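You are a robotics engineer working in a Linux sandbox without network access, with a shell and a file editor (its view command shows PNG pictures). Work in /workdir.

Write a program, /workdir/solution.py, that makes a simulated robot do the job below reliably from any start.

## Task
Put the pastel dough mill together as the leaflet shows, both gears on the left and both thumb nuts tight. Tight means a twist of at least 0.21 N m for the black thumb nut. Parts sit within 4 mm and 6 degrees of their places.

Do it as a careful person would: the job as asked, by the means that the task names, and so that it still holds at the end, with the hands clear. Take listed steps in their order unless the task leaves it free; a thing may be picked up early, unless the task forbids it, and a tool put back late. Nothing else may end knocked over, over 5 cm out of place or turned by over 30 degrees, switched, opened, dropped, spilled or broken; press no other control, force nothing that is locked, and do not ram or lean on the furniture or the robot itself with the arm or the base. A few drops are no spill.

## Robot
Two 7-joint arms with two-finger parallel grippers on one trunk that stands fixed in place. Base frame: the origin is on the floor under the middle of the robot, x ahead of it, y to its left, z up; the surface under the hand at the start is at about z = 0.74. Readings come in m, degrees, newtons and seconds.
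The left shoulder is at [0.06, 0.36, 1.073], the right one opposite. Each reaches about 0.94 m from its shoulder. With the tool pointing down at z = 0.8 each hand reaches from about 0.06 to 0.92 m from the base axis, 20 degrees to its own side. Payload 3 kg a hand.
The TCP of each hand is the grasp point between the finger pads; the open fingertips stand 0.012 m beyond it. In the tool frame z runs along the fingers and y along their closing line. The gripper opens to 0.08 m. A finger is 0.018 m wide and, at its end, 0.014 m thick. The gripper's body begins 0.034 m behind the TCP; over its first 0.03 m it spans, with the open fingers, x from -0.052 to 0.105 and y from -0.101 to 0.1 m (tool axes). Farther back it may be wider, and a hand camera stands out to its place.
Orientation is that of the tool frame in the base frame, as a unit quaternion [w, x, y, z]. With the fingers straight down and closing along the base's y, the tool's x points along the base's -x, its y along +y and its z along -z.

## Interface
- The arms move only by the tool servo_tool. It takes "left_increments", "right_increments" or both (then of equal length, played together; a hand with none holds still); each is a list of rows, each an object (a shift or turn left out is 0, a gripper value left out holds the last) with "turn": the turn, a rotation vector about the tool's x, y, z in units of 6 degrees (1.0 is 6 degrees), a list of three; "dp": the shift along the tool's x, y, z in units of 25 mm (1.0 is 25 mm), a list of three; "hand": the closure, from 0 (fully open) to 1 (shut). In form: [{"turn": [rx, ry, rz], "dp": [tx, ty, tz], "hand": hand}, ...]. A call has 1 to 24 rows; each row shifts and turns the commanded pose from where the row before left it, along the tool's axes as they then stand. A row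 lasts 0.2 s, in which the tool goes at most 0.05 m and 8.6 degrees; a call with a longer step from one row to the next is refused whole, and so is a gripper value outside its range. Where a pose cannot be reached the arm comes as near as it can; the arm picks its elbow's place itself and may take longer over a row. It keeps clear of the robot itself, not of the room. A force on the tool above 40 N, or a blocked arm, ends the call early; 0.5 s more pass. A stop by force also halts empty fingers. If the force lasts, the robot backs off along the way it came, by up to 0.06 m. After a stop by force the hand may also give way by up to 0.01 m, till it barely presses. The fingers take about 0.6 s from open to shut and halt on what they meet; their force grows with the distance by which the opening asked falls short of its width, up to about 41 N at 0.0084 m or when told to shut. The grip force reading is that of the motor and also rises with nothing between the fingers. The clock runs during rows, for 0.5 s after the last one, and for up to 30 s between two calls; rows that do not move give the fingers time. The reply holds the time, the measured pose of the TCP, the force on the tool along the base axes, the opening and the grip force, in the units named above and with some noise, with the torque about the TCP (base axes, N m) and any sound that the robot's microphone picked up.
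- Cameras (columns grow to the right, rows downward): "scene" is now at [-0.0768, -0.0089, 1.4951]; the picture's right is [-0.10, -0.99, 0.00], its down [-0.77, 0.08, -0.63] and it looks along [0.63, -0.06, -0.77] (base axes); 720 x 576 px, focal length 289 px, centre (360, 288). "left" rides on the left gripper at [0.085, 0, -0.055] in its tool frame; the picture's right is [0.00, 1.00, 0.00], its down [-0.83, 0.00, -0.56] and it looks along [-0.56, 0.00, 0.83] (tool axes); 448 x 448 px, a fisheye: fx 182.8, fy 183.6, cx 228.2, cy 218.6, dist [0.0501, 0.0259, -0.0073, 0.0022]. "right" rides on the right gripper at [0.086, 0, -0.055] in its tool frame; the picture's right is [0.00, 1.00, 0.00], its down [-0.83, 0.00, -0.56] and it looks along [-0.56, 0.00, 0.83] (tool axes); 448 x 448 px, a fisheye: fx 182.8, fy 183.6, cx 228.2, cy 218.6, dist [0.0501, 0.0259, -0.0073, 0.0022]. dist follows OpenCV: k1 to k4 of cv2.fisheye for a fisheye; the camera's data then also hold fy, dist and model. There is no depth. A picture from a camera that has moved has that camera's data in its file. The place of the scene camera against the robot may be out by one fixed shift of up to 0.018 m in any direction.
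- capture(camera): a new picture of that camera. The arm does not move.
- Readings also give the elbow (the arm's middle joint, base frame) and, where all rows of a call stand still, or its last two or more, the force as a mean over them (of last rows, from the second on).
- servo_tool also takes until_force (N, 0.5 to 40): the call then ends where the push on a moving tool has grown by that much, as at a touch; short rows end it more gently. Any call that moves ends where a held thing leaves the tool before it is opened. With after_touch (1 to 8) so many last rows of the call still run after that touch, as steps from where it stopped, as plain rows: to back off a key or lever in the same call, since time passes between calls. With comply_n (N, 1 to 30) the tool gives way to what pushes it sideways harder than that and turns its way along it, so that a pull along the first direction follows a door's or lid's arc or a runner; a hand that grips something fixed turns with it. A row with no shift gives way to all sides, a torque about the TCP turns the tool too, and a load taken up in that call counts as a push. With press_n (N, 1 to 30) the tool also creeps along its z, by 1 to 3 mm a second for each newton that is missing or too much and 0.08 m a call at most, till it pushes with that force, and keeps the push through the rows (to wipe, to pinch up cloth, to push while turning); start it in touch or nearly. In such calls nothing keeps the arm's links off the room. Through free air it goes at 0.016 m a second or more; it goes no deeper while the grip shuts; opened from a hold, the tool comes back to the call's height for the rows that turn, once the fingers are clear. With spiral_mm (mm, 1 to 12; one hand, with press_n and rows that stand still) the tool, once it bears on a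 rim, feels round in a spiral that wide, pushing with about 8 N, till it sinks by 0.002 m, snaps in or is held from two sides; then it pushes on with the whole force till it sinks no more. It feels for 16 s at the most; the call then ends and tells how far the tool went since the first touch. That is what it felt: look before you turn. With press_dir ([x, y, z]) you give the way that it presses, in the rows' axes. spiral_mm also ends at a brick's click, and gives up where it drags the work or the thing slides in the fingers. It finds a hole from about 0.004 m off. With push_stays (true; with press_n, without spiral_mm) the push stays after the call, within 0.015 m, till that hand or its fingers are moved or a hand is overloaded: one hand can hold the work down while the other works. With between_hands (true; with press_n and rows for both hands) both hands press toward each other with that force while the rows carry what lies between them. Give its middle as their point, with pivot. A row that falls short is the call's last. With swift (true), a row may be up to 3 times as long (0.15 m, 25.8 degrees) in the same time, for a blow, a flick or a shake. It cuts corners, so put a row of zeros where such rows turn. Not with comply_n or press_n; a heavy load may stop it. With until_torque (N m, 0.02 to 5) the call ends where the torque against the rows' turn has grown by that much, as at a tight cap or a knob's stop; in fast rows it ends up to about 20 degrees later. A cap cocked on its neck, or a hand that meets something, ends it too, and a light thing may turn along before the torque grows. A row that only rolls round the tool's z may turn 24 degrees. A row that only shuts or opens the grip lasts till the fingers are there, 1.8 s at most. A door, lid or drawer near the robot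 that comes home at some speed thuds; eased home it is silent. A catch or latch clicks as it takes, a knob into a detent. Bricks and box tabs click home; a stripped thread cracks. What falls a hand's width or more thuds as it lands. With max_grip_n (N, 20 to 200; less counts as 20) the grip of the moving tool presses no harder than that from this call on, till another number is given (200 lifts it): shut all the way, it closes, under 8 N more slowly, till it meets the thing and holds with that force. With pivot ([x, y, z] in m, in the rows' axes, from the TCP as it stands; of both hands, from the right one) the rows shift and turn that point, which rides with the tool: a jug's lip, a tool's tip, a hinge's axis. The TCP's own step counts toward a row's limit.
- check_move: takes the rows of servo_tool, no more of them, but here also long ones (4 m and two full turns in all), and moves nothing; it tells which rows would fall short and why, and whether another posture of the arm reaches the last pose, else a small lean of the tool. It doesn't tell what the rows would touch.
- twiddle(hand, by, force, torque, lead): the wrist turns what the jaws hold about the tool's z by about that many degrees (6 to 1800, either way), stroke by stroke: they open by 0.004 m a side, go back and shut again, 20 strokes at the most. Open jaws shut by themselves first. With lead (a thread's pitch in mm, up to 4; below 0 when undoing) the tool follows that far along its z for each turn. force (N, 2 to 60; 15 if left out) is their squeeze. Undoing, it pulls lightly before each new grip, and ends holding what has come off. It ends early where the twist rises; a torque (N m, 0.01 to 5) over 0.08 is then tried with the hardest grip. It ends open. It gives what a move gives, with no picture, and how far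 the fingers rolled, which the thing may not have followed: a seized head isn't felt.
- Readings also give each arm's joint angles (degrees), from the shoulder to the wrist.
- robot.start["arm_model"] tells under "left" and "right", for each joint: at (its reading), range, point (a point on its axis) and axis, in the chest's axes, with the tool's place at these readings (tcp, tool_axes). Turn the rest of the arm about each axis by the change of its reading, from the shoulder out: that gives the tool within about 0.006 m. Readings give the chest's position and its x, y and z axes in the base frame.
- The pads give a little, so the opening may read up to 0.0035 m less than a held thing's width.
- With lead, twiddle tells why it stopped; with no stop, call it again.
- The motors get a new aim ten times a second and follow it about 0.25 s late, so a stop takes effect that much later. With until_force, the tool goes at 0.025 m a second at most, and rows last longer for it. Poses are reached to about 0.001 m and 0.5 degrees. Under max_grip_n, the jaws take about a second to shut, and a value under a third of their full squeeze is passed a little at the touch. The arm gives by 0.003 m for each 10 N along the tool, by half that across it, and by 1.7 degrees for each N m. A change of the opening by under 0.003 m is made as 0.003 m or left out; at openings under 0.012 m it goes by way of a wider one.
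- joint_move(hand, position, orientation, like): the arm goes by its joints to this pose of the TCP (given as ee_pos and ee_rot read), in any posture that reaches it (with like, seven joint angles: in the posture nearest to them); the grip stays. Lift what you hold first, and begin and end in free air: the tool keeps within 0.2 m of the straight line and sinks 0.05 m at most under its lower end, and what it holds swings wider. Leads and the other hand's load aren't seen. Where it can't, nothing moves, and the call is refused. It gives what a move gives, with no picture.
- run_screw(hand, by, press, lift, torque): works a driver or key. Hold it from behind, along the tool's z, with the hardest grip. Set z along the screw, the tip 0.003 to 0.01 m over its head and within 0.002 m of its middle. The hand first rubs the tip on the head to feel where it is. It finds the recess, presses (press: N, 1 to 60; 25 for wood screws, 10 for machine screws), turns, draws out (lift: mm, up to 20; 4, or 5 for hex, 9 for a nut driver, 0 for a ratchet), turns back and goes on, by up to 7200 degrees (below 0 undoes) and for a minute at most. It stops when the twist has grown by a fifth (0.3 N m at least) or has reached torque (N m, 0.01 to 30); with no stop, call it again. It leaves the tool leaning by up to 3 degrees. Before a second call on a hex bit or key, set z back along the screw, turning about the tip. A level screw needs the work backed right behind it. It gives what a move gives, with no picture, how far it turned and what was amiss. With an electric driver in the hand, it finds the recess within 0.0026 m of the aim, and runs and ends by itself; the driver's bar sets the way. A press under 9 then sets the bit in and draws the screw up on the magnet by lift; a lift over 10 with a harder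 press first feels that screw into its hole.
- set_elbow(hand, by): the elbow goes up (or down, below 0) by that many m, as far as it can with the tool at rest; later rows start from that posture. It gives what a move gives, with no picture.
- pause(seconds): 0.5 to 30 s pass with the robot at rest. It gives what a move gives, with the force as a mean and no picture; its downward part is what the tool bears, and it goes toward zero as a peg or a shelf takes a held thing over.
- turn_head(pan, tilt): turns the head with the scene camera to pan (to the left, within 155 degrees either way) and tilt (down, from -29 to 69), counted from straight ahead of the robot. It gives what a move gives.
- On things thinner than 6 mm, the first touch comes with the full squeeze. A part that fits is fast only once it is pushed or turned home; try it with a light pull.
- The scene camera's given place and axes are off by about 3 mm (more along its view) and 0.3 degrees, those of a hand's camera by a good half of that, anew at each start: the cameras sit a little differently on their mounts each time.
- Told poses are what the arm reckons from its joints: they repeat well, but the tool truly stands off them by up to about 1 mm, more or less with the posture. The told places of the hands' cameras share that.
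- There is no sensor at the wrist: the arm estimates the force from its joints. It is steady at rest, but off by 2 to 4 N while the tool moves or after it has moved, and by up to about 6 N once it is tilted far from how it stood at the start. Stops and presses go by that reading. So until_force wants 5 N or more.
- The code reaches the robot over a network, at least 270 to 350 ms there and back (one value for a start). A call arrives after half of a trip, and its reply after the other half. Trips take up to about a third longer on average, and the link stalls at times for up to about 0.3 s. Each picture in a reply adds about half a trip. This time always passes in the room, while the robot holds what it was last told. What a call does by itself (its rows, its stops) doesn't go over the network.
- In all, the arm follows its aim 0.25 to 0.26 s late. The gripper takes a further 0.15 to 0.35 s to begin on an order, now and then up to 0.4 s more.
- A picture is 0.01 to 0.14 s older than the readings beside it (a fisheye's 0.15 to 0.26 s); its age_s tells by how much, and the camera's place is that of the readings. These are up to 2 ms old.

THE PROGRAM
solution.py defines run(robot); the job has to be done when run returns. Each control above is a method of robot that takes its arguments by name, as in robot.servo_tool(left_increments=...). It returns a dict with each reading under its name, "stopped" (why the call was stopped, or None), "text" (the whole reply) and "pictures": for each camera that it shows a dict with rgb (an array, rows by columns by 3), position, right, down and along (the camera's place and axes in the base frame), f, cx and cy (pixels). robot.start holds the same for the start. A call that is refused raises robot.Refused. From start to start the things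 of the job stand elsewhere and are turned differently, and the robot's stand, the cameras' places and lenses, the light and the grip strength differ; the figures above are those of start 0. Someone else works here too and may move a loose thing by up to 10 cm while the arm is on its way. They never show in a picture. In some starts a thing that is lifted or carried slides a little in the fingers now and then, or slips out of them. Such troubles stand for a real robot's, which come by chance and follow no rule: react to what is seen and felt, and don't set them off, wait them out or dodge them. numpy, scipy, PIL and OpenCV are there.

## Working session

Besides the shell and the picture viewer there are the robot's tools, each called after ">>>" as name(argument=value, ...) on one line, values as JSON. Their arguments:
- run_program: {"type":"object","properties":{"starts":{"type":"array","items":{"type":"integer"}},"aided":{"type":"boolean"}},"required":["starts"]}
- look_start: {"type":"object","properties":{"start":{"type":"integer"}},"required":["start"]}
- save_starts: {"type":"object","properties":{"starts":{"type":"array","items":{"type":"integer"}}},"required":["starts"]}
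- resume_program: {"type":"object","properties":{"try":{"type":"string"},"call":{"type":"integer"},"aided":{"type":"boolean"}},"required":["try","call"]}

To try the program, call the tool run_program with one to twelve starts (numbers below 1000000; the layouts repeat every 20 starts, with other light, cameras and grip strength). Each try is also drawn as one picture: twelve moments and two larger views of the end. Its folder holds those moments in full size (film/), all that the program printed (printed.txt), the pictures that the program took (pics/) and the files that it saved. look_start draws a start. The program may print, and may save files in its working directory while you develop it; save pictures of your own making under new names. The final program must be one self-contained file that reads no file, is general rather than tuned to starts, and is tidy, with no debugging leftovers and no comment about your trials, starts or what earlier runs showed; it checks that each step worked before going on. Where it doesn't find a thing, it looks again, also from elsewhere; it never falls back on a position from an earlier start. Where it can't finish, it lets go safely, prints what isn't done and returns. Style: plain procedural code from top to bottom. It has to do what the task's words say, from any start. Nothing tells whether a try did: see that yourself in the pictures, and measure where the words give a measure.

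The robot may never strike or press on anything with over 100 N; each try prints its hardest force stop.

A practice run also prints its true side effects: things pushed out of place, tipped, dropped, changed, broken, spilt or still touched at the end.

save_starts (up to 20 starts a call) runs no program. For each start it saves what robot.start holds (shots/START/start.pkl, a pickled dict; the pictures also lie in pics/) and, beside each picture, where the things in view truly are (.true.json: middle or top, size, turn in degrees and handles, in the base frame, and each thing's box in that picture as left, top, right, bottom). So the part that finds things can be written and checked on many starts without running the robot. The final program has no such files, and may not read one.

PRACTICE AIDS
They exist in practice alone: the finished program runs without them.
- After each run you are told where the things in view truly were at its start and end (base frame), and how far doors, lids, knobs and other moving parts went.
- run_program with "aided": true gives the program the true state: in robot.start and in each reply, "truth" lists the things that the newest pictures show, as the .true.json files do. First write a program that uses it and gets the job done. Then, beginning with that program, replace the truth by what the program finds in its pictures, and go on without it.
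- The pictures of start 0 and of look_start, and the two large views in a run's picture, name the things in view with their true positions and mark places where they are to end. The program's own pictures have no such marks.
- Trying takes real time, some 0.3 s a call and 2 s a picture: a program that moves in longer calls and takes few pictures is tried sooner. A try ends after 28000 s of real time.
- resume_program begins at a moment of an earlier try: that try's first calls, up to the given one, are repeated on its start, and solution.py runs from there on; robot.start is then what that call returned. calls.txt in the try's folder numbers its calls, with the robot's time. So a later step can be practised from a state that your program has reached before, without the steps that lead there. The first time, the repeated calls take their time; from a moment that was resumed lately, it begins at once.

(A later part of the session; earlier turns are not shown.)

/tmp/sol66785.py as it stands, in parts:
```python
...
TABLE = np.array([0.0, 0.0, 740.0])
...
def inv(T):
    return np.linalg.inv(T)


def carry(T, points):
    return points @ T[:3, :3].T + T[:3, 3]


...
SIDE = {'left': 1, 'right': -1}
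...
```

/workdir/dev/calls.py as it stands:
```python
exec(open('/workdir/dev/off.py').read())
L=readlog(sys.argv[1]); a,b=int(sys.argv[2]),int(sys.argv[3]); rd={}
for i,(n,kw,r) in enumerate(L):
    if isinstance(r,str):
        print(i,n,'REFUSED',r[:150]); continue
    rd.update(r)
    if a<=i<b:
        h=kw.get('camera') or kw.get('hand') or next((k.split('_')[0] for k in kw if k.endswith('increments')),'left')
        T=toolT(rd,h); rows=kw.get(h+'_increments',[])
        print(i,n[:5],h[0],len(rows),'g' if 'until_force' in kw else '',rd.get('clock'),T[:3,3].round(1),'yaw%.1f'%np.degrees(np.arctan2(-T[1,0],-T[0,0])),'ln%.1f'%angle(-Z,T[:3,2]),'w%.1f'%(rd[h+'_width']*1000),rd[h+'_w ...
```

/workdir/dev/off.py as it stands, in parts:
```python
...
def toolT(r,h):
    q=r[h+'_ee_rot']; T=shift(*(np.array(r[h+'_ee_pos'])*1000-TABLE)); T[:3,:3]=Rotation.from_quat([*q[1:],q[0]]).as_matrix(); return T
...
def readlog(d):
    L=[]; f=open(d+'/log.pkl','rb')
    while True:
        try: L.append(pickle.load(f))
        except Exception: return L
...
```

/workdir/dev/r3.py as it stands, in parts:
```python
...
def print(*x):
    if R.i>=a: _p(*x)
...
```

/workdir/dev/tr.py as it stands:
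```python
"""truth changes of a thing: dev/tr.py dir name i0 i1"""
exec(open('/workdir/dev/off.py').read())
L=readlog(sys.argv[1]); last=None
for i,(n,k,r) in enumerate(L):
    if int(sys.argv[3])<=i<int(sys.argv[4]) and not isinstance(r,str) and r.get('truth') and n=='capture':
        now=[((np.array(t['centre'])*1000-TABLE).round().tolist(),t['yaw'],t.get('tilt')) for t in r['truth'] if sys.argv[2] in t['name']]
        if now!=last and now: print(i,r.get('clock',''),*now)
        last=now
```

View /workdir/runs/015_start63/film.png

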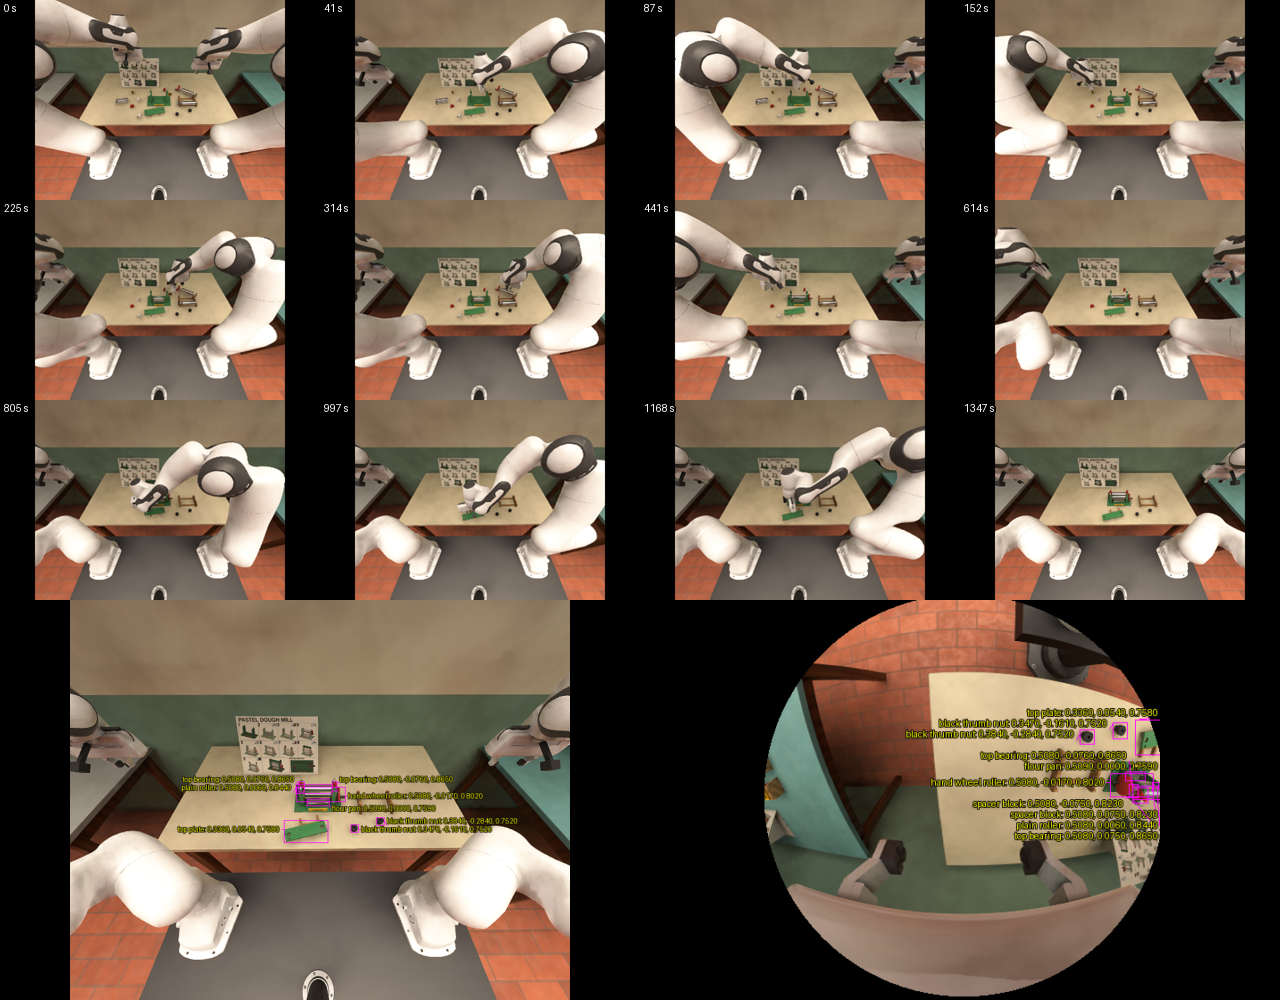

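```bash
cd /workdir; python3 dev/calls.py runs/015_start63 366 403; python3 dev/tr.py runs/015_start63 "top plate" 360 440;  python3 dev/tr.py runs/015_start63 "wooden" 360 440; python3 dev/r3.py runs/015_start63 790 880 $(python3 - <<'EOF'
exec(open('/workdir/dev/off.py').read())
L=readlog('runs/015_start63')
print(*[i for i,(n,k,r) in enumerate(L) if n=='capture' and 370<=i<402][:9])
EOF
)
```

```text
366 servo r 19  790.5 [507.3 -75.  175.1] yaw77.3 ln0.1 w21.1 [0.6, 0.4, -1.2]  
367 captu r 0  790.5 [507.3 -75.  175.1] yaw77.3 ln0.1 w21.1 [0.6, 0.4, -1.2]  
368 servo r 19  795.8 [507.9 -75.2 175. ] yaw-172.4 ln0.2 w21.1 [1.2, -0.6, -1.5]  
369 captu r 0  795.8 [507.9 -75.2 175. ] yaw-172.4 ln0.2 w21.1 [1.2, -0.6, -1.5]  
370 check r 4  795.8 [507.9 -75.2 175. ] yaw-172.4 ln0.2 w21.1 [1.2, -0.6, -1.5]  every row is in reach
371 servo r 11  804.6 [368.1 100.1 101.3] yaw-170.8 ln8.2 w21.1 [0.5, -0.7, -0.7]  
372 captu r 0  804.6 [368.1 100.1 101.3] yaw-170.8 ln8.2 w21.1 [0.5, -0.7, -0.7]  
373 servo r 1  806.8 [368.1 100.1 101.3] yaw-170.8 ln8.2 w78.1 [0.6, -0.7, -0.7]  
374 servo r 16  810.9 [367.3 100.1 108.6] yaw99.8 ln7.9 w78.1 [1.1, 0.0, -1.2]  
375 captu r 0  810.9 [367.3 100.1 108.6] yaw99.8 ln7.9 w78.1 [1.1, 0.0, -1.2]  
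376 servo r 6 g 813.6 [367.  100.4  79.6] yaw99.4 ln8.0 w78.1 [-0.1, -0.4, -0.4]  
377 servo r 8 g 816.1 [366.9 100.8  41. ] yaw99.4 ln8.0 w78.1 [0.5, -0.2, -0.7]  
378 servo r 2 g 817.4 [366.8 100.7  33.8] yaw99.5 ln8.0 w78.1 [0.3, -0.1, -0.3]  
379 servo r 3 g 818.9 [367.  100.2  28.5] yaw99.4 ln8.1 w78.1 [1.2, 0.1, -0.3]  
380 servo r 1  821.3 [367.1 100.   29.3] yaw99.4 ln8.0 w57.7 [0.9, -0.8, 0.7]  
381 captu r 0  821.3 [367.1 100.   29.3] yaw99.4 ln8.0 w57.7 [0.9, -0.8, 0.7]  
382 check r 3  821.3 [367.1 100.   29.3] yaw99.4 ln8.0 w57.7 [0.9, -0.8, 0.7]  every row is in reach
383 servo r 22  826.0 [368.2 131.  156.3] yaw115.5 ln7.1 w4.1 [0.3, -0.2, -2.4] ght hand): the held thing left the tool; the commanded  
384 servo r 1  827.4 [368.2 130.6 155.9] yaw115.5 ln7.0 w11.8 [0.6, 0.1, -2.3]  
385 servo r 3  828.9 [368.2 130.6 200.4] yaw115.5 ln7.0 w11.8 [1.1, -0.6, -1.1]  
386 servo r 16  832.9 [394.6  76.3 190.6] yaw-152.3 ln0.1 w11.8 [1.4, 0.9, -0.6]  
387 captu r 0  832.9 [394.6  76.3 190.6] yaw-152.3 ln0.1 w11.8 [1.4, 0.9, -0.6]  
388 servo r 19  838.2 [394.2  76.3 190.7] yaw97.3 ln0.2 w11.8 [0.9, -0.1, -1.4]  
389 captu r 0  838.2 [394.2  76.3 190.7] yaw97.3 ln0.2 w11.8 [0.9, -0.1, -1.4]  
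390 servo r 19  843.4 [394.4  76.4 190.8] yaw-12.3 ln0.1 w11.8 [0.8, 0.3, -1.3]  
391 captu r 0  843.4 [394.4  76.4 190.8] yaw-12.3 ln0.1 w11.8 [0.8, 0.3, -1.3]  
392 check r 6  843.4 [394.4  76.4 190.8] yaw-12.3 ln0.1 w11.8 [0.8, 0.3, -1.3]  every row is in reach
393 servo r 9  848.5 [336.7  53.4  97.7] yaw14.8 ln0.3 w11.8 [1.5, -0.6, -1.9]  
394 captu r 0  848.5 [336.7  53.4  97.7] yaw14.8 ln0.3 w11.8 [1.5, -0.6, -1.9]  
395 servo r 1  850.8 [336.7  53.4  97.7] yaw14.8 ln0.3 w77.3 [1.5, -0.6, -1.9]  
396 servo r 16  854.9 [335.5  53.9  99.4] yaw105.0 ln0.2 w77.3 [1.0, 0.7, -0.6]  
397 captu r 0  854.9 [335.5  53.9  99.4] yaw105.0 ln0.2 w77.3 [1.0, 0.7, -0.6]  
398 servo r 6 g 857.8 [336.7  53.   69.4] yaw105.0 ln0.2 w77.3 [0.4, -0.2, -1.3]  
399 servo r 8 g 860.2 [336.5  54.   31.4] yaw105.0 ln0.4 w77.3 [0.8, 0.4, -0.3]  
400 servo r 2 g 861.5 [336.5  53.9  25.8] yaw105.4 ln0.6 w77.3 [0.7, -2.0, 4.8]  
401 servo r 4 g 863.2 [336.8  54.4  26. ] yaw105.0 ln0.4 w77.7 [1.5, -0.6, 1.2] ght hand): the force on the tool changed by as much as  
402 servo r 1  864.4 [336.1  53.8  26.3] yaw105.0 ln0.2 w77.3 [-0.3, -7.0, 12.3]  
365  ([377.0, 39.0, 18.0], -81.0, 0)
387  ([337.0, 54.0, 18.0], -75.0, 0)
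365  ([377.0, 39.0, 7.0], -81.0, 0)
387  ([374.0, 36.0, 7.0], -78.0, 0)
370 plan top plate right cost 4.7 lean 8 grasp [62.  0. 15.] move [377.6  39.5  14.1] yaw 99.6 up [0. 0. 1.]
At 826 s, the top plate slipped out of the fingers.
392 plan top plate right cost 0.1 lean 0 grasp [0. 0. 5.] direct [336.1  53.8  14.2] yaw -75.1 up [-0. -0.  1.]
401   stop right miss [0.4 0.6 6.5] [1.5, -0.6, 1.2] at [-171.3   54.6   26.4]
401 lose top plate [336.4  53.8  14.5] yaw -75.0 up [ 0. -0.  1.]
At 863 s, the hand touched something on its way to the top plate.
end
```

View /workdir/viz/a.png

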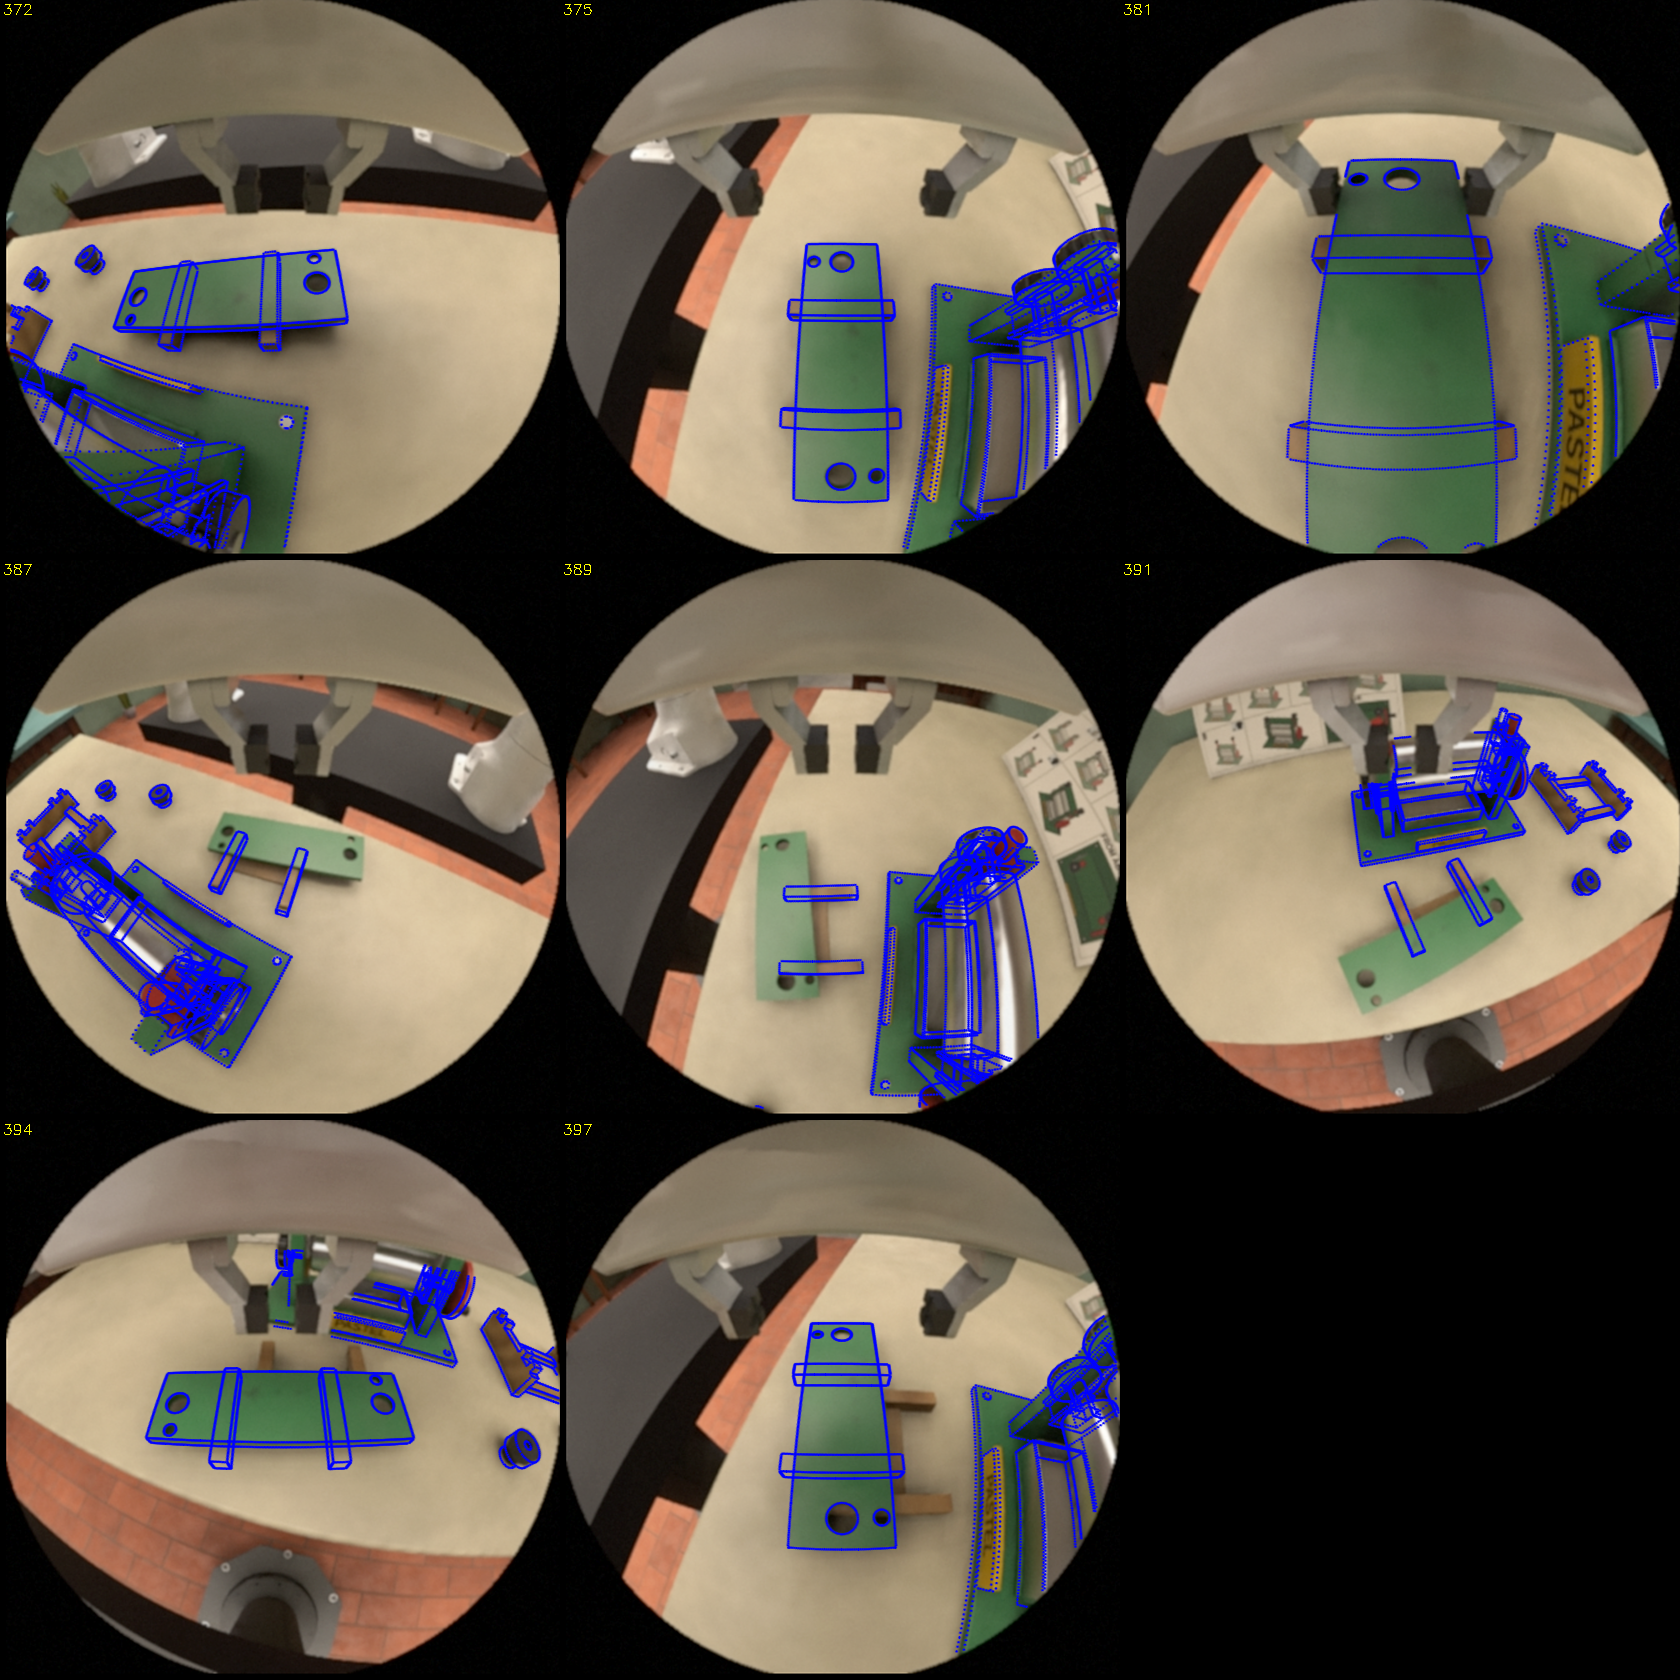

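```bash
cd /workdir; cat dev/t7.py; cat dev/off.py; ls runs | tail -70 | tr '\n' ' '; grep -l "top plate" runs/01[1-5]*/printed.txt; (timeout 500 python3 dev/t7.py $(seq 0 9) > /tmp/t7a.txt 2>&1 & timeout 500 python3 dev/t7.py $(seq 10 19) > /tmp/t7b.txt 2>&1; wait); cat /tmp/t7a.txt /tmp/t7b.txt | cut -c1-260
```

```text
exec(open('/workdir/dev/off.py').read())
def setpose(h,T):
    S.read[h+'_ee_pos']=(T[:3,3]+TABLE)/1000; S.read[h+'_ee_rot']=np.roll(Rotation.from_matrix(T[:3,:3]).as_quat(),1); S.read[h+'_width']=0.08
park=lambda h:None; within_reach=lambda h,p:True
lay=pickle.load(open('dev/layouts.pkl','rb'))
def setup(s):
    reset(); S.read={}; S.held=None; F,tr,S.table=lay[s%20]
    for h in SIDE: setpose(h,shift(400,620*SIDE[h],350)@DOWN)
    S.frame=new_thing('frame',F); S.things=[S.frame]+[new_thing(k,T if 'wheel' not in k or T[2,0]<0.2 else shift(*T[:2,3])@turn(94*Z)@ways_to_lie(k,False)[0]) for k,T in tr if k in SHAPES]
    return F
def travel(h,T): setpose(h,shift(z=60)@T)
def ease(h,T,*a): setpose(h,T); return True
def set_opening(h,w): return True
def move(p,pl):
    p.hand,p.width,p.grip=pl.hand,pl.width,inv(pl.grasp); S.things=without(S.things,p); S.held=p; setpose(pl.hand,pl.pose@pl.grasp); set_aside()
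if __name__=='__main__':
  for s in map(int,sys.argv[1:]):
    F=setup(s); out=[]; t0=time.time()
    for st in STEPS:
      for go in range(4):
        parts=sorted([t for t in S.things if t.kind==st.kind and not t.seated],key=lambda part: norm(part.pose[:3, 3] - (S.frame.pose @ st.seat)[:3, 3]))
        for p in parts:
            pl=plan_fitting(p,st)
            if pl: break
        if pl:
            T=pl.pose@pl.grasp
            if pl.cost>4: out.append(f"{st.kind[:5]}:{pl.hand[0]} c{pl.cost:.1f}"+(f" lean{angle(-Z,T[:3,2]):.0f}" if angle(-Z,T[:3,2])>5 else '')+(f" g{(pl.opening-pl.width)/2:.0f}" if pl.opening-pl.width<20 else ''))
            setpose(pl.hand,pl.then[0]); setpose(OTHER[pl.hand],shift(400,-620*SIDE[pl.hand],350)@DOWN); break
        pl=plan_moving(p); out.append(f"{st.kind[:5]}:MOVE {pl and (round(pl.cost,1),pl.width)}")
        if not pl: break
        move(p,pl)
      p.pose=F@st.seat; p.seated=True
    print(s,' '.join(out),'%.0fs'%(time.time()-t0),flush=True)
import os
os.environ['OMP_NUM_THREADS']=os.environ['OPENBLAS_NUM_THREADS']='1'
"""offline helpers"""
import sys,pickle,json,glob,os,time
_src=''.join(open(f).read() for f in sorted(glob.glob('/workdir/src/[a-y]_*.py')))
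_fn='/tmp/sol%d.py'%(len(_src)); open(_fn,'w').write(_src)
exec(compile(_src,_fn,'exec'))
np.set_printoptions(precision=2,suppress=True,linewidth=200)
def reset():
    S.rays={}; S.table_tone={}; S.mount={h:np.eye(4) for h in('left','right')}; S.things=[]; S.table=None; S.barred=[]
reset()
def toolT(r,h):
    q=r[h+'_ee_rot']; T=shift(*(np.array(r[h+'_ee_pos'])*1000-TABLE)); T[:3,:3]=Rotation.from_quat([*q[1:],q[0]]).as_matrix(); return T
def oldview(path,h):
    d=pickle.load(open(path,'rb')); return make_view(h,d['pic'],toolT(d['r'],h),d['r'][h+'_width']*1000)
def truepose(t):
    k=t['name']; c=np.array(t['centre'])*1000-TABLE; y=t['yaw']
    if k in('bottom bearing','spacer block','top bearing'): return k,shift(c[0],c[1],0)@turn((y+90)*Z)
    if k=='black thumb nut': return 'thumb nut',shift(c[0],c[1],0)
    if k=='top plate': return k,shift(c[0],c[1],14)@turn(y*Z)
    if k=='wooden rest': return 'plate rest',shift(c[0],c[1],0)@turn(y*Z)
    if k=='plain roller': return k,shift(*c)@turn(y*Z)@shift(6.5)
    if k=='hand wheel roller': return k,shift(*c)@turn(y*Z)@turn(-t['tilt']*Y)@shift(-17)
    if k=='leaflet': return k,shift(c[0],c[1],0)@turn(y*Z)@shift(0,-97,5)@turn(61*X)
    return k,shift(c[0],c[1],0)@turn(y*Z)
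def tile(ims,nc,out):
    ims=list(ims)
    while len(ims)%nc: ims.append(ims[0]*0)
    cv2.imwrite(out,np.vstack([np.hstack(ims[i:i+nc]) for i in range(0,len(ims),nc)]))
def overlay(v,items,crop=None,size=448):
    im=np.clip(255*(v['lens']['rgb'][...,::-1]/220.)**0.8,0,255).astype(np.uint8)
    c,h=np.array([228.,218]),224
    if crop is not None:
        p,d=project(v,crop[0][None].astype(float)); c=p[0]; h=max(12,crop[1]*183/d[0])
    s=size/2/h; A=np.array([[-s,0,size/2+s*c[0]],[0,-s,size/2+s*c[1]]])
    im=cv2.warpAffine(im,A,(size,size),flags=cv2.INTER_CUBIC)
    for k,T in items:
        for p in edge_points(v,k,T)[1]@A[:,:2].T+A[:,2]: cv2.circle(im,(int(p[0]*16),int(p[1]*16)),10,(255,0,0),-1,cv2.LINE_AA,4)
    return im
def cmap(v):
    pal=np.array([[0,200,0],[0,0,255],[0,220,255],[255,0,255],[255,255,255],[30,100,170]],np.float32)
    return np.clip(np.nan_to_num(v['colours'][...,:6])@pal*(v['free']>50)[...,None],0,255).astype(np.uint8)[::-1,::-1]
def desc(T): return f"{T[:3,3].round(1)} yaw {np.degrees(np.arctan2(T[1,0],T[0,0])):.1f} up {T[2,:3].round(2)}"
def readlog(d):
    L=[]; f=open(d+'/log.pkl','rb')
    while True:
        try: L.append(pickle.load(f))
        except Exception: return L
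def withpics(d):
    """log entries with rgb filled in lazily: returns log and dict index->png path"""
    L=readlog(d); files=sorted(glob.glob(d+'/pics/*.png'),key=lambda p:int(os.path.basename(p).split('_')[0])); files=[p for p in files if not os.path.basename(p).startswith('000')]
    idx=[i for i,(n,kw,r) in enumerate(L) if i and not isinstance(r,str) and r.get('pictures')]
    return L,dict(zip(idx,files))
def logviews(d,only=None):
    L,P=withpics(d); rd={}; out=[]; S.mount={h:inv(toolT(L[0][2],h))@told_pose(L[0][2]['pictures'][h]) for h in SIDE}
    for i,(n,kw,r) in enumerate(L):
        if isinstance(r,str): continue
        rd.update(r)
        if i in P and (only is None or not out or i in only):
            h=kw['camera']; pic=dict(r['pictures'][h],rgb=cv2.imread(P[i])[...,::-1])
            v=make_view(h,pic,toolT(rd,h),rd[h+'_width']*1000); v['truth']=r.get('truth'); v['call']=i; out.append(v)
    return out
def alltruth(V):
    seen={}
    for v in V:
        for t in v['truth'] or []:
            k,T=truepose(t)
            if not any(k==a and norm(T[:3,3]-B[:3,3])<8 for a,B in seen.values()): seen[len(seen)]=(k,T)
    return list(seen.values())
003_start0 004_start0 005_start0 006_start0 006_start7 007_start0 008_start0 009_start0 010_start20 010_start21 010_start22 010_start23 010_start24 010_start25 010_start26 010_start27 010_start28 010_start29 010_start30 010_start31 011_start22 011_start24 012_start20 012_start21 012_start23 012_start25 012_start26 012_start27 012_start32 012_start33 012_start34 012_start35 012_start36 012_start37 013_start20 013_start21 013_start23 013_start25 013_start28 013_start32 013_start33 013_start35 013_start36 013_start37 013_start38 013_start39 014_start42 014_start44 014_start46 014_start47 014_start49 014_start50 014_start51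 014_start52 014_start54 014_start56 014_start57 014_start58 015_start60 015_start61 015_start62 015_start63 015_start65 015_start67 015_start68 015_start69 015_start73 015_start75 015_start76 015_start79 runs/011_start22/printed.txt
runs/011_start24/printed.txt
runs/012_start20/printed.txt
runs/012_start21/printed.txt
runs/012_start23/printed.txt
runs/012_start25/printed.txt
runs/012_start32/printed.txt
runs/012_start33/printed.txt
runs/012_start36/printed.txt
runs/012_start37/printed.txt
runs/013_start33/printed.txt
runs/013_start36/printed.txt
runs/013_start37/printed.txt
runs/015_start63/printed.txt
0 hand :r c10.0 lean24 g8 9s
1 botto:MOVE (np.float64(4.1), 36) hand :MOVE (np.float64(0.4), 40) 14s
2 botto:MOVE (np.float64(1.6), 36) top p:MOVE (np.float64(4.8), 58) 11s
3 botto:MOVE (np.float64(1.8), 21) hand :MOVE (np.float64(0.2), 40) top p:MOVE (np.float64(4.7), 58) 9s
4  3s
5 space:r c5.1 lean16 3s
6 botto:l c8.3 lean16 g8 2s
7 botto:MOVE (np.float64(4.4), 36) space:l c5.1 lean24 g8 5s
8 botto:MOVE (np.float64(3.2), 36) 5s
9 hand :r c4.2 lean16 2s
10 hand :MOVE (np.float64(0.1), 40) space:l c5.2 lean16 space:MOVE (np.float64(1.1), 36) 22s
11 botto:MOVE (np.float64(1.6), 36) hand :r c4.4 top p:MOVE (np.float64(5.6), 58) 15s
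12 hand :r c7.2 lean12 2s
13 botto:MOVE (np.float64(1.9), 36) hand :r c6.6 lean12 5s
14 thumb:l c4.9 3s
15  3s
16 hand :MOVE (np.float64(0.5), 40) top b:l c4.3 lean24 4s
17 flour:MOVE (np.float64(4.3), 1.5) hand :r c5.8 lean24 23s
18 thumb:MOVE (np.float64(0.9), 31) 6s
19 flour:MOVE (np.float64(1.8), 56) botto:r c4.3 thumb:l c4.5 5s
```

```bash
cd /workdir; cat > /tmp/pl.py <<'EOF'
exec(open('/workdir/dev/off.py').read())
for d in sys.argv[1:]:
    L=readlog(d); rd={}; last=None; print(d)
    for i,(n,kw,r) in enumerate(L):
        if isinstance(r,str): continue
        rd.update(r)
        for h in SIDE:
            w=rd[h+'_width']*1000
            if 55<w<59.5 and i>250 and n!='check_move':
                T=toolT(rd,h); tr=[t for t in r.get('truth') or [] if t['name']=='top plate'] if n=='capture' else []
                s=''
                if tr:
                    c=np.array(tr[0]['centre'])*1000-TABLE; s='plate in tool %s tilt %s'%(carry(inv(T),c).round(1),tr[0].get('tilt'))
                print('  ',i,n[:5],h[0],rd['clock'],T[:3,3].round(),'w%.1f'%w,'f',rd[h+'_finger_force'],rd[h+'_wrist_force'],rd[h+'_wrist_torque'],s)
EOF
python3 /tmp/pl.py runs/015_start62 runs/014_start42 runs/014_start51 runs/013_start23 runs/015_start63 | cut -c1-170 | awk '/^runs/{n=0} n++<9'; python3 dev/tr.py runs/015_start62 "top plate" 250 400;  python3 dev/tr.py runs/014_start51 "top plate" 250 600
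```

```text
runs/015_start62
   334 servo r 734.5 [ 387. -178.   29.] w58.0 f 21.3 [-1.9, 1.3, 0.7] [-0.22, -0.19, 0.05] 
   335 captu r 734.5 [ 387. -178.   29.] w58.0 f 21.3 [-1.9, 1.3, 0.7] [-0.22, -0.19, 0.05] plate in tool [-59.   -0.   10.6] tilt 0
   337 servo r 742.8 [ 565. -475.   73.] w58.0 f 20.7 [-0.6, 1.1, -2.3] [-0.3, 0.1, -0.09] 
   338 servo r 745.2 [ 570. -552.   30.] w58.0 f 21.0 [-0.7, 0.7, -1.8] [-0.09, 0.03, -0.05] 
   339 servo r 746.7 [ 570. -552.   20.] w58.0 f 20.9 [-1.3, -0.2, -1.5] [-0.21, -0.13, -0.05] 
   340 servo r 748.5 [ 571. -551.   15.] w58.0 f 20.8 [-1.3, 0.8, 3.2] [-0.1, 0.03, 0.09] 
   352 servo r 772.5 [ 600. -500.   14.] w57.7 f 20.8 [0.5, 0.5, 0.5] [-0.09, 0.09, 0.02] 
   353 captu r 772.5 [ 600. -500.   14.] w57.7 f 20.8 [0.5, 0.5, 0.5] [-0.09, 0.09, 0.02] plate in tool [0.6 0.2 9.8] tilt 0
runs/014_start42
   313 servo r 647.5 [ 385. -179.   29.] w57.7 f 43.9 [0.0, -0.9, -0.2] [-0.08, 0.23, 0.13] 
   314 captu r 647.5 [ 385. -179.   29.] w57.7 f 43.9 [0.0, -0.9, -0.2] [-0.08, 0.23, 0.13] plate in tool [-60.3  -1.5  11.4] tilt 0
   316 servo r 655.5 [ 431. -513.   32.] w57.7 f 44.1 [0.3, 0.5, -2.7] [-0.21, 0.21, -0.01] 
   317 servo r 656.6 [ 431. -512.   32.] w57.7 f 44.3 [0.5, 0.3, -2.6] [-0.2, 0.23, -0.01] 
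   318 servo r 658.0 [ 430. -512.   20.] w57.7 f 43.6 [-1.4, -0.1, -1.5] [-0.17, -0.09, 0.07] 
   319 servo r 660.0 [ 430. -512.   15.] w57.7 f 44.5 [-1.6, 0.3, 3.3] [-0.34, -0.02, -0.03] 
   331 servo r 679.6 [ 460. -459.   14.] w57.3 f 43.5 [-0.9, -0.6, 0.5] [0.06, -0.11, 0.03] 
   332 captu r 679.6 [ 460. -459.   14.] w57.3 f 43.5 [-0.9, -0.6, 0.5] [0.06, -0.11, 0.03] plate in tool [ 0.5 -0.6  9.7] tilt 0
runs/014_start51
   372 servo r 770.4 [ 478. -151.   18.] w58.0 f 30.5 [-0.7, -0.3, 0.1] [-0.2, -0.11, 0.29] 
   373 captu r 770.4 [ 478. -151.   18.] w58.0 f 30.5 [-0.7, -0.3, 0.1] [-0.2, -0.11, 0.29] plate in tool [-73.5  -0.8  32.8] tilt 0
   375 servo r 778.9 [ 558. -517.   80.] w58.0 f 31.3 [1.0, -1.1, -2.2] [-0.15, 0.05, 0.2] 
   376 servo r 781.4 [ 540. -589.   38.] w58.0 f 31.3 [0.5, 0.3, -1.7] [-0.36, 0.23, 0.08] 
   377 servo r 783.0 [ 541. -589.   27.] w58.0 f 31.1 [0.8, -0.2, -3.0] [-0.21, 0.17, 0.17] 
   378 servo r 784.9 [ 541. -589.   20.] w58.0 f 31.5 [0.3, -0.4, -0.3] [0.04, 0.03, 0.13] 
   390 servo r 804.7 [ 576. -530.   15.] w57.7 f 30.7 [0.8, -0.4, 0.4] [0.04, -0.12, 0.17] 
   391 captu r 804.7 [ 576. -530.   15.] w57.7 f 30.7 [0.8, -0.4, 0.4] [0.04, -0.12, 0.17] plate in tool [-11.3  -0.2   9.6] tilt 0
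runs/013_start23
   342 servo r 703.7 [368. 100.  30.] w57.7 f 35.7 [-0.4, -0.2, -0.8] [0.22, -0.01, 0.08] 
   343 captu r 703.7 [368. 100.  30.] w57.7 f 35.7 [-0.4, -0.2, -0.8] [0.22, -0.01, 0.08] plate in tool [59.6  0.5 20.1] tilt 0
   345 servo r 711.2 [367. 290.  65.] w57.7 f 36.0 [0.9, 0.1, -3.6] [0.11, 0.22, 0.03] 
   346 servo r 713.8 [367. 290.  20.] w57.7 f 35.8 [-0.5, 0.7, -2.8] [0.07, 0.12, 0.06] 
   347 servo r 715.7 [368. 291.  16.] w57.7 f 35.7 [-0.4, 2.8, 1.2] [-0.04, 0.11, -0.01] 
   359 servo r 735.2 [422. 259.  14.] w57.7 f 35.8 [-1.5, 0.4, -1.0] [-0.07, -0.3, 0.08] 
   360 captu r 735.2 [422. 259.  14.] w57.7 f 35.8 [-1.5, 0.4, -1.0] [-0.07, -0.3, 0.08] plate in tool [ 0.3 -0.2  9.5] tilt 0
   361 servo r 741.1 [509.  -2. 175.] w57.7 f 36.0 [-1.1, 1.0, -4.2] [-0.09, -0.1, 0.03] 
runs/015_start63
   380 servo r 821.3 [367. 100.  29.] w57.7 f 28.6 [0.9, -0.8, 0.7] [0.18, 0.32, -0.12] 
   381 captu r 821.3 [367. 100.  29.] w57.7 f 28.6 [0.9, -0.8, 0.7] [0.18, 0.32, -0.12] plate in tool [59.6  0.3 19.8] tilt 0
256  ([382.0, -119.0, 18.0], -85.0, 0)
335  ([382.0, -119.0, 18.0], -86.0, 0)
344  ([600.0, -500.0, 4.0], -120.0, 0)
356  ([507.0, 0.0, 165.0], -90.0, 0)
359  ([508.0, 0.0, 160.0], -90.0, 0)
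367  ([508.0, 1.0, 132.0], -90.0, 0)
252  ([482.0, -71.0, 18.0], -92.0, 0)
382  ([580.0, -520.0, 4.0], -119.0, 0)
391  ([581.0, -521.0, 4.0], -119.0, 0)
394  ([607.0, 1.0, 159.0], -90.0, 5)
397  ([608.0, 0.0, 160.0], -90.0, 0)
405  ([609.0, 0.0, 132.0], -90.0, 0)
```

```bash
cd /workdir; cat > /tmp/fs.py <<'EOF'
exec(open('/workdir/dev/off.py').read())
for d in sys.argv[1:]:
    L=readlog(d); rd={}
    for i,(n,kw,r) in enumerate(L):
        if isinstance(r,str): continue
        rd.update(r)
        s=r.get('stopped') or ''
        if s and n!='twiddle' and 'changed by as much' not in s and 'left the tool' not in s: print(d[-7:],i,n,rd['clock'],s[:200])
EOF
python3 /tmp/fs.py runs/015_*; python3 dev/r3.py runs/015_start67 360 480
```

```text
start63 572 servo_tool 1226.6 stopped in row 3 (right hand): the force on the tool passed its limit at 40 N (the readings are from after the stop); the commanded pose is now the measured one
start65 286 servo_tool 658.5 stopped in row 6 (right hand): the arm was blocked (forearm on something outside); the commanded pose is now the measured one
start65 316 servo_tool 720.2 stopped in row 15 (right hand): the arm was blocked; the commanded pose is now the measured one
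start67 120 servo_tool 274.9 stopped in row 4 (left hand): the force on the tool passed its limit at 40 N (the readings are from after the stop); the commanded pose is now the measured one
161 plan hand wheel roller right cost 1.7 lean 0 grasp [14. -0.  4.] direct [ 651.4 -253.7   39.1] yaw -105.6 up [-0.  0.  1.]
At 388 s, the hand wheel roller slipped out of the fingers.
182 plan hand wheel roller right cost 3.7 lean 24 grasp [-2.  0. 11.] move [ 625.1 -207.4   50.3] yaw -99.1 up [-0.1  0.   1. ]
199 plan hand wheel roller right cost 0.7 lean 4 grasp [14. -0. -0.] direct [ 600.  -477.8   27.4] yaw -90.0 up [0.07 0.   1.  ]
204   match hand wheel roller 0.12 [ 608.9 -468.9   27.4] yaw -86.3 up [ 0.08 -0.    1.  ]
204 lose hand wheel roller [ 600.  -477.8   27.4] yaw -90.0 up [0.07 0.   1.  ]
At 458 s, not everything lies where it was seen.
213 plan hand wheel roller right cost 0.7 lean 4 grasp [14. -0. -0.] direct [ 657.5 -474.6   26.8] yaw -81.5 up [ 0.08 -0.01  1.  ]
end
```

```bash
cd /workdir; python3 dev/r3.py runs/015_start67 250 300; python3 dev/calls.py runs/015_start67 108 124; python3 dev/tr.py runs/015_start67 "bottom" 100 135; echo; python3 dev/r3.py runs/015_start65 590 740;  python3 dev/calls.py runs/015_start65 278 290; python3 dev/calls.py runs/015_start65 310 320
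```

```text
106   stop left miss [ 0.4 -0.1  2.6] [1.2, -1.3, 2.9] at [ 22.2 453.3  18.8]
108 plan bottom bearing left cost 0.0 lean 0 grasp [ 0.  0. 19.] direct [580. 500.   0.] yaw 180.0 up [0. 0. 1.]
At 275 s, the bottom bearing slipped out of the fingers.
129 plan bottom bearing left cost 0.0 lean 0 grasp [ 0.  0. 19.] direct [584.3 469.3   0.1] yaw -11.8 up [ 0. -0.  1.]
end
108 check l 8  252.2 [579.8 503.2  18.3] yaw-88.7 ln31.9 w44.0 [2.3, -1.0, 3.2]  every row is in reach
109 servo l 11  255.9 [579.4 500.3  98.5] yaw-90.3 ln0.2 w44.0 [-0.3, -0.5, 0.8]  
110 captu l 0  255.9 [579.4 500.3  98.5] yaw-90.3 ln0.2 w44.0 [-0.3, -0.5, 0.8]  
111 servo l 1  258.1 [579.4 500.3  98.6] yaw-90.3 ln0.2 w41.0 [-0.4, -0.6, 0.8]  
112 servo l 16  262.3 [580.1 500.   98.9] yaw-0.0 ln0.4 w41.0 [1.6, -0.4, 3.2]  
113 captu l 0  262.3 [580.1 500.   98.9] yaw-0.0 ln0.4 w41.0 [1.6, -0.4, 3.2]  
114 servo l 6 g 265.5 [579.5 499.4  69.1] yaw1.5 ln0.5 w41.0 [1.0, -0.4, 3.0]  
115 servo l 8 g 268.0 [578.8 499.   31.6] yaw1.5 ln0.3 w41.0 [1.3, -0.2, 2.1]  
116 servo l 3 g 269.5 [579.4 500.   23.7] yaw1.0 ln0.3 w41.0 [0.5, -0.2, 2.1]  
117 servo l 3 g 271.0 [578.9 499.1  19.6] yaw1.0 ln0.4 w41.0 [1.5, -0.5, 2.9]  
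118 servo l 1  272.5 [578.8 499.1  19.5] yaw1.0 ln0.5 w21.0 [0.8, -0.7, 3.0]  
119 captu l 0  272.5 [578.8 499.1  19.5] yaw1.0 ln0.5 w21.0 [0.8, -0.7, 3.0]  
120 servo l 24  274.9 [588.7 481.7  38.7] yaw-5.8 ln0.1 w0.0 [0.4, 0.7, 0.8] ft hand): the force on the tool passed its limit at 40  
121 servo l 1  276.6 [588.6 481.3  39.2] yaw-5.8 ln0.1 w8.0 [0.5, 0.6, 0.6]  
122 servo l 9  279.3 [587.8 482.1 199.8] yaw-5.8 ln0.1 w8.0 [-0.4, -1.0, 1.8]  
123 servo l 15  283.2 [589.4 481.7 190.6] yaw77.8 ln0.2 w8.0 [0.2, -0.6, 4.6]  
102  ([557.0, 214.0, 11.0], 99.0, 0) ([558.0, 125.0, 51.0], -90.0, 0)
110  ([580.0, 499.0, 11.0], 91.0, 0) ([558.0, 125.0, 51.0], -90.0, 0)
124  ([585.0, 469.0, 11.0], 78.0, 0) ([558.0, 125.0, 51.0], -90.0, 0)

At 596 s, the spacer block slipped out of the fingers.
271 plan spacer block right cost 2.6 lean 34 grasp [-0. -7. 25.] move [687.1 -38.3  10.9] yaw -168.8 up [-0.  1. -0.]
286   stop right miss [ 2.3  1.1 12.1] [1.8, 0.9, -1.7] at [ 174.1 -206.2   44. ]
288 plan spacer block right cost 0.0 lean 0 grasp [ 0.  0. 37.] direct [ 680. -160.    0.] yaw 180.0 up [0. 0. 1.]
293   match spacer block 0.15 [ 678.4 -150.5    0.1] yaw -176.9 up [-0. -0.  1.]
293 lose spacer block [ 680. -160.    0.] yaw 180.0 up [0. 0. 1.]
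At 670 s, not everything lies where it was seen.
302 plan spacer block right cost 2.9 lean 34 grasp [ 0.  9. 27.] move [678.9 -89.9  10.6] yaw 4.2 up [ 0.  1. -0.]
316   stop right miss [-0.  -0.8  3.3] [4.2, 1.7, -0.9] at [ 191.8 -262.5   35.3]
318 plan spacer block right cost 0.0 lean 0 grasp [ 0.  0. 37.] direct [ 700. -220.    0.] yaw 0.0 up [0. 0. 1.]
end
278 servo r 8 g 641.9 [683.7 -23.4  67.7] yaw101.1 ln34.1 w55.9 [-2.3, -1.0, -0.4]  
279 servo r 8 g 644.4 [684.3 -23.1  29. ] yaw101.1 ln34.1 w55.9 [-0.8, -0.1, 0.0]  
280 servo r 2 g 645.7 [683.7 -23.9  22.2] yaw100.6 ln33.9 w55.9 [-0.8, 1.8, -0.6]  
281 servo r 3 g 647.1 [683.7 -22.6  16.8] yaw100.8 ln33.8 w55.9 [-0.1, 1.8, -0.4]  
282 servo r 1  649.3 [683.6 -22.6  17. ] yaw100.9 ln33.8 w35.9 [-0.5, 1.6, 0.2]  
283 captu r 0  649.3 [683.6 -22.6  17. ] yaw100.9 ln33.8 w35.9 [-0.5, 1.6, 0.2]  
284 check r 3  649.3 [683.6 -22.6  17. ] yaw100.9 ln33.8 w35.9 [-0.5, 1.6, 0.2]  every row is in reach
285 servo r 19  656.5 [ 680.1 -155.9   60.8] yaw89.8 ln50.2 w35.9 [2.1, 2.3, -2.8]  
286 servo r 6 g 658.5 [ 682.6 -155.3   43.6] yaw89.2 ln49.8 w35.9 [1.8, 0.9, -1.7] ght hand): the arm was blocked (forearm on something ou 
287 servo r 1  660.3 [ 682.6 -155.4   43.7] yaw89.3 ln49.9 w44.1 [1.8, 0.9, -1.3]  
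288 check r 8  660.3 [ 682.6 -155.4   43.7] yaw89.3 ln49.9 w44.1 [1.8, 0.9, -1.3]  every row is in reach
289 servo r 12  664.0 [ 679.9 -160.1   99. ] yaw90.2 ln0.1 w44.1 [-0.4, 1.1, 0.0]  
310 servo r 2 g 705.4 [ 681.4 -117.7   24.3] yaw94.0 ln34.2 w56.1 [-0.1, 0.2, -0.3]  
311 servo r 3 g 706.9 [ 680.1 -116.8   19.9] yaw94.0 ln33.6 w56.1 [0.4, -0.6, -0.9]  
312 servo r 1  708.9 [ 680.1 -116.9   20.1] yaw94.0 ln33.6 w35.3 [0.3, -0.7, -0.9]  
313 captu r 0  708.9 [ 680.1 -116.9   20.1] yaw94.0 ln33.6 w35.3 [0.3, -0.7, -0.9]  
314 check r 3  708.9 [ 680.1 -116.9   20.1] yaw94.0 ln33.6 w35.3 [0.3, -0.7, -0.9]  every row is in reach
315 servo r 20  716.2 [ 701.  -210.8  105.7] yaw89.6 ln56.2 w35.1 [4.0, 0.3, -2.9]  
316 servo r 15 g 720.2 [ 700.3 -211.6   34.9] yaw89.0 ln56.3 w35.1 [4.2, 1.7, -0.9] ight hand): the arm was blocked; the commanded pose is  
317 servo r 1  721.7 [ 700.3 -211.6   34.9] yaw89.0 ln56.3 w43.0 [4.2, 1.6, -0.5]  
318 check r 7  721.7 [ 700.3 -211.6   34.9] yaw89.0 ln56.3 w43.0 [4.2, 1.6, -0.5]  every row is in reach
319 servo r 14  726.1 [ 699.5 -219.9   99.4] yaw89.8 ln0.0 w43.0 [-0.2, 1.4, 0.9]  
```

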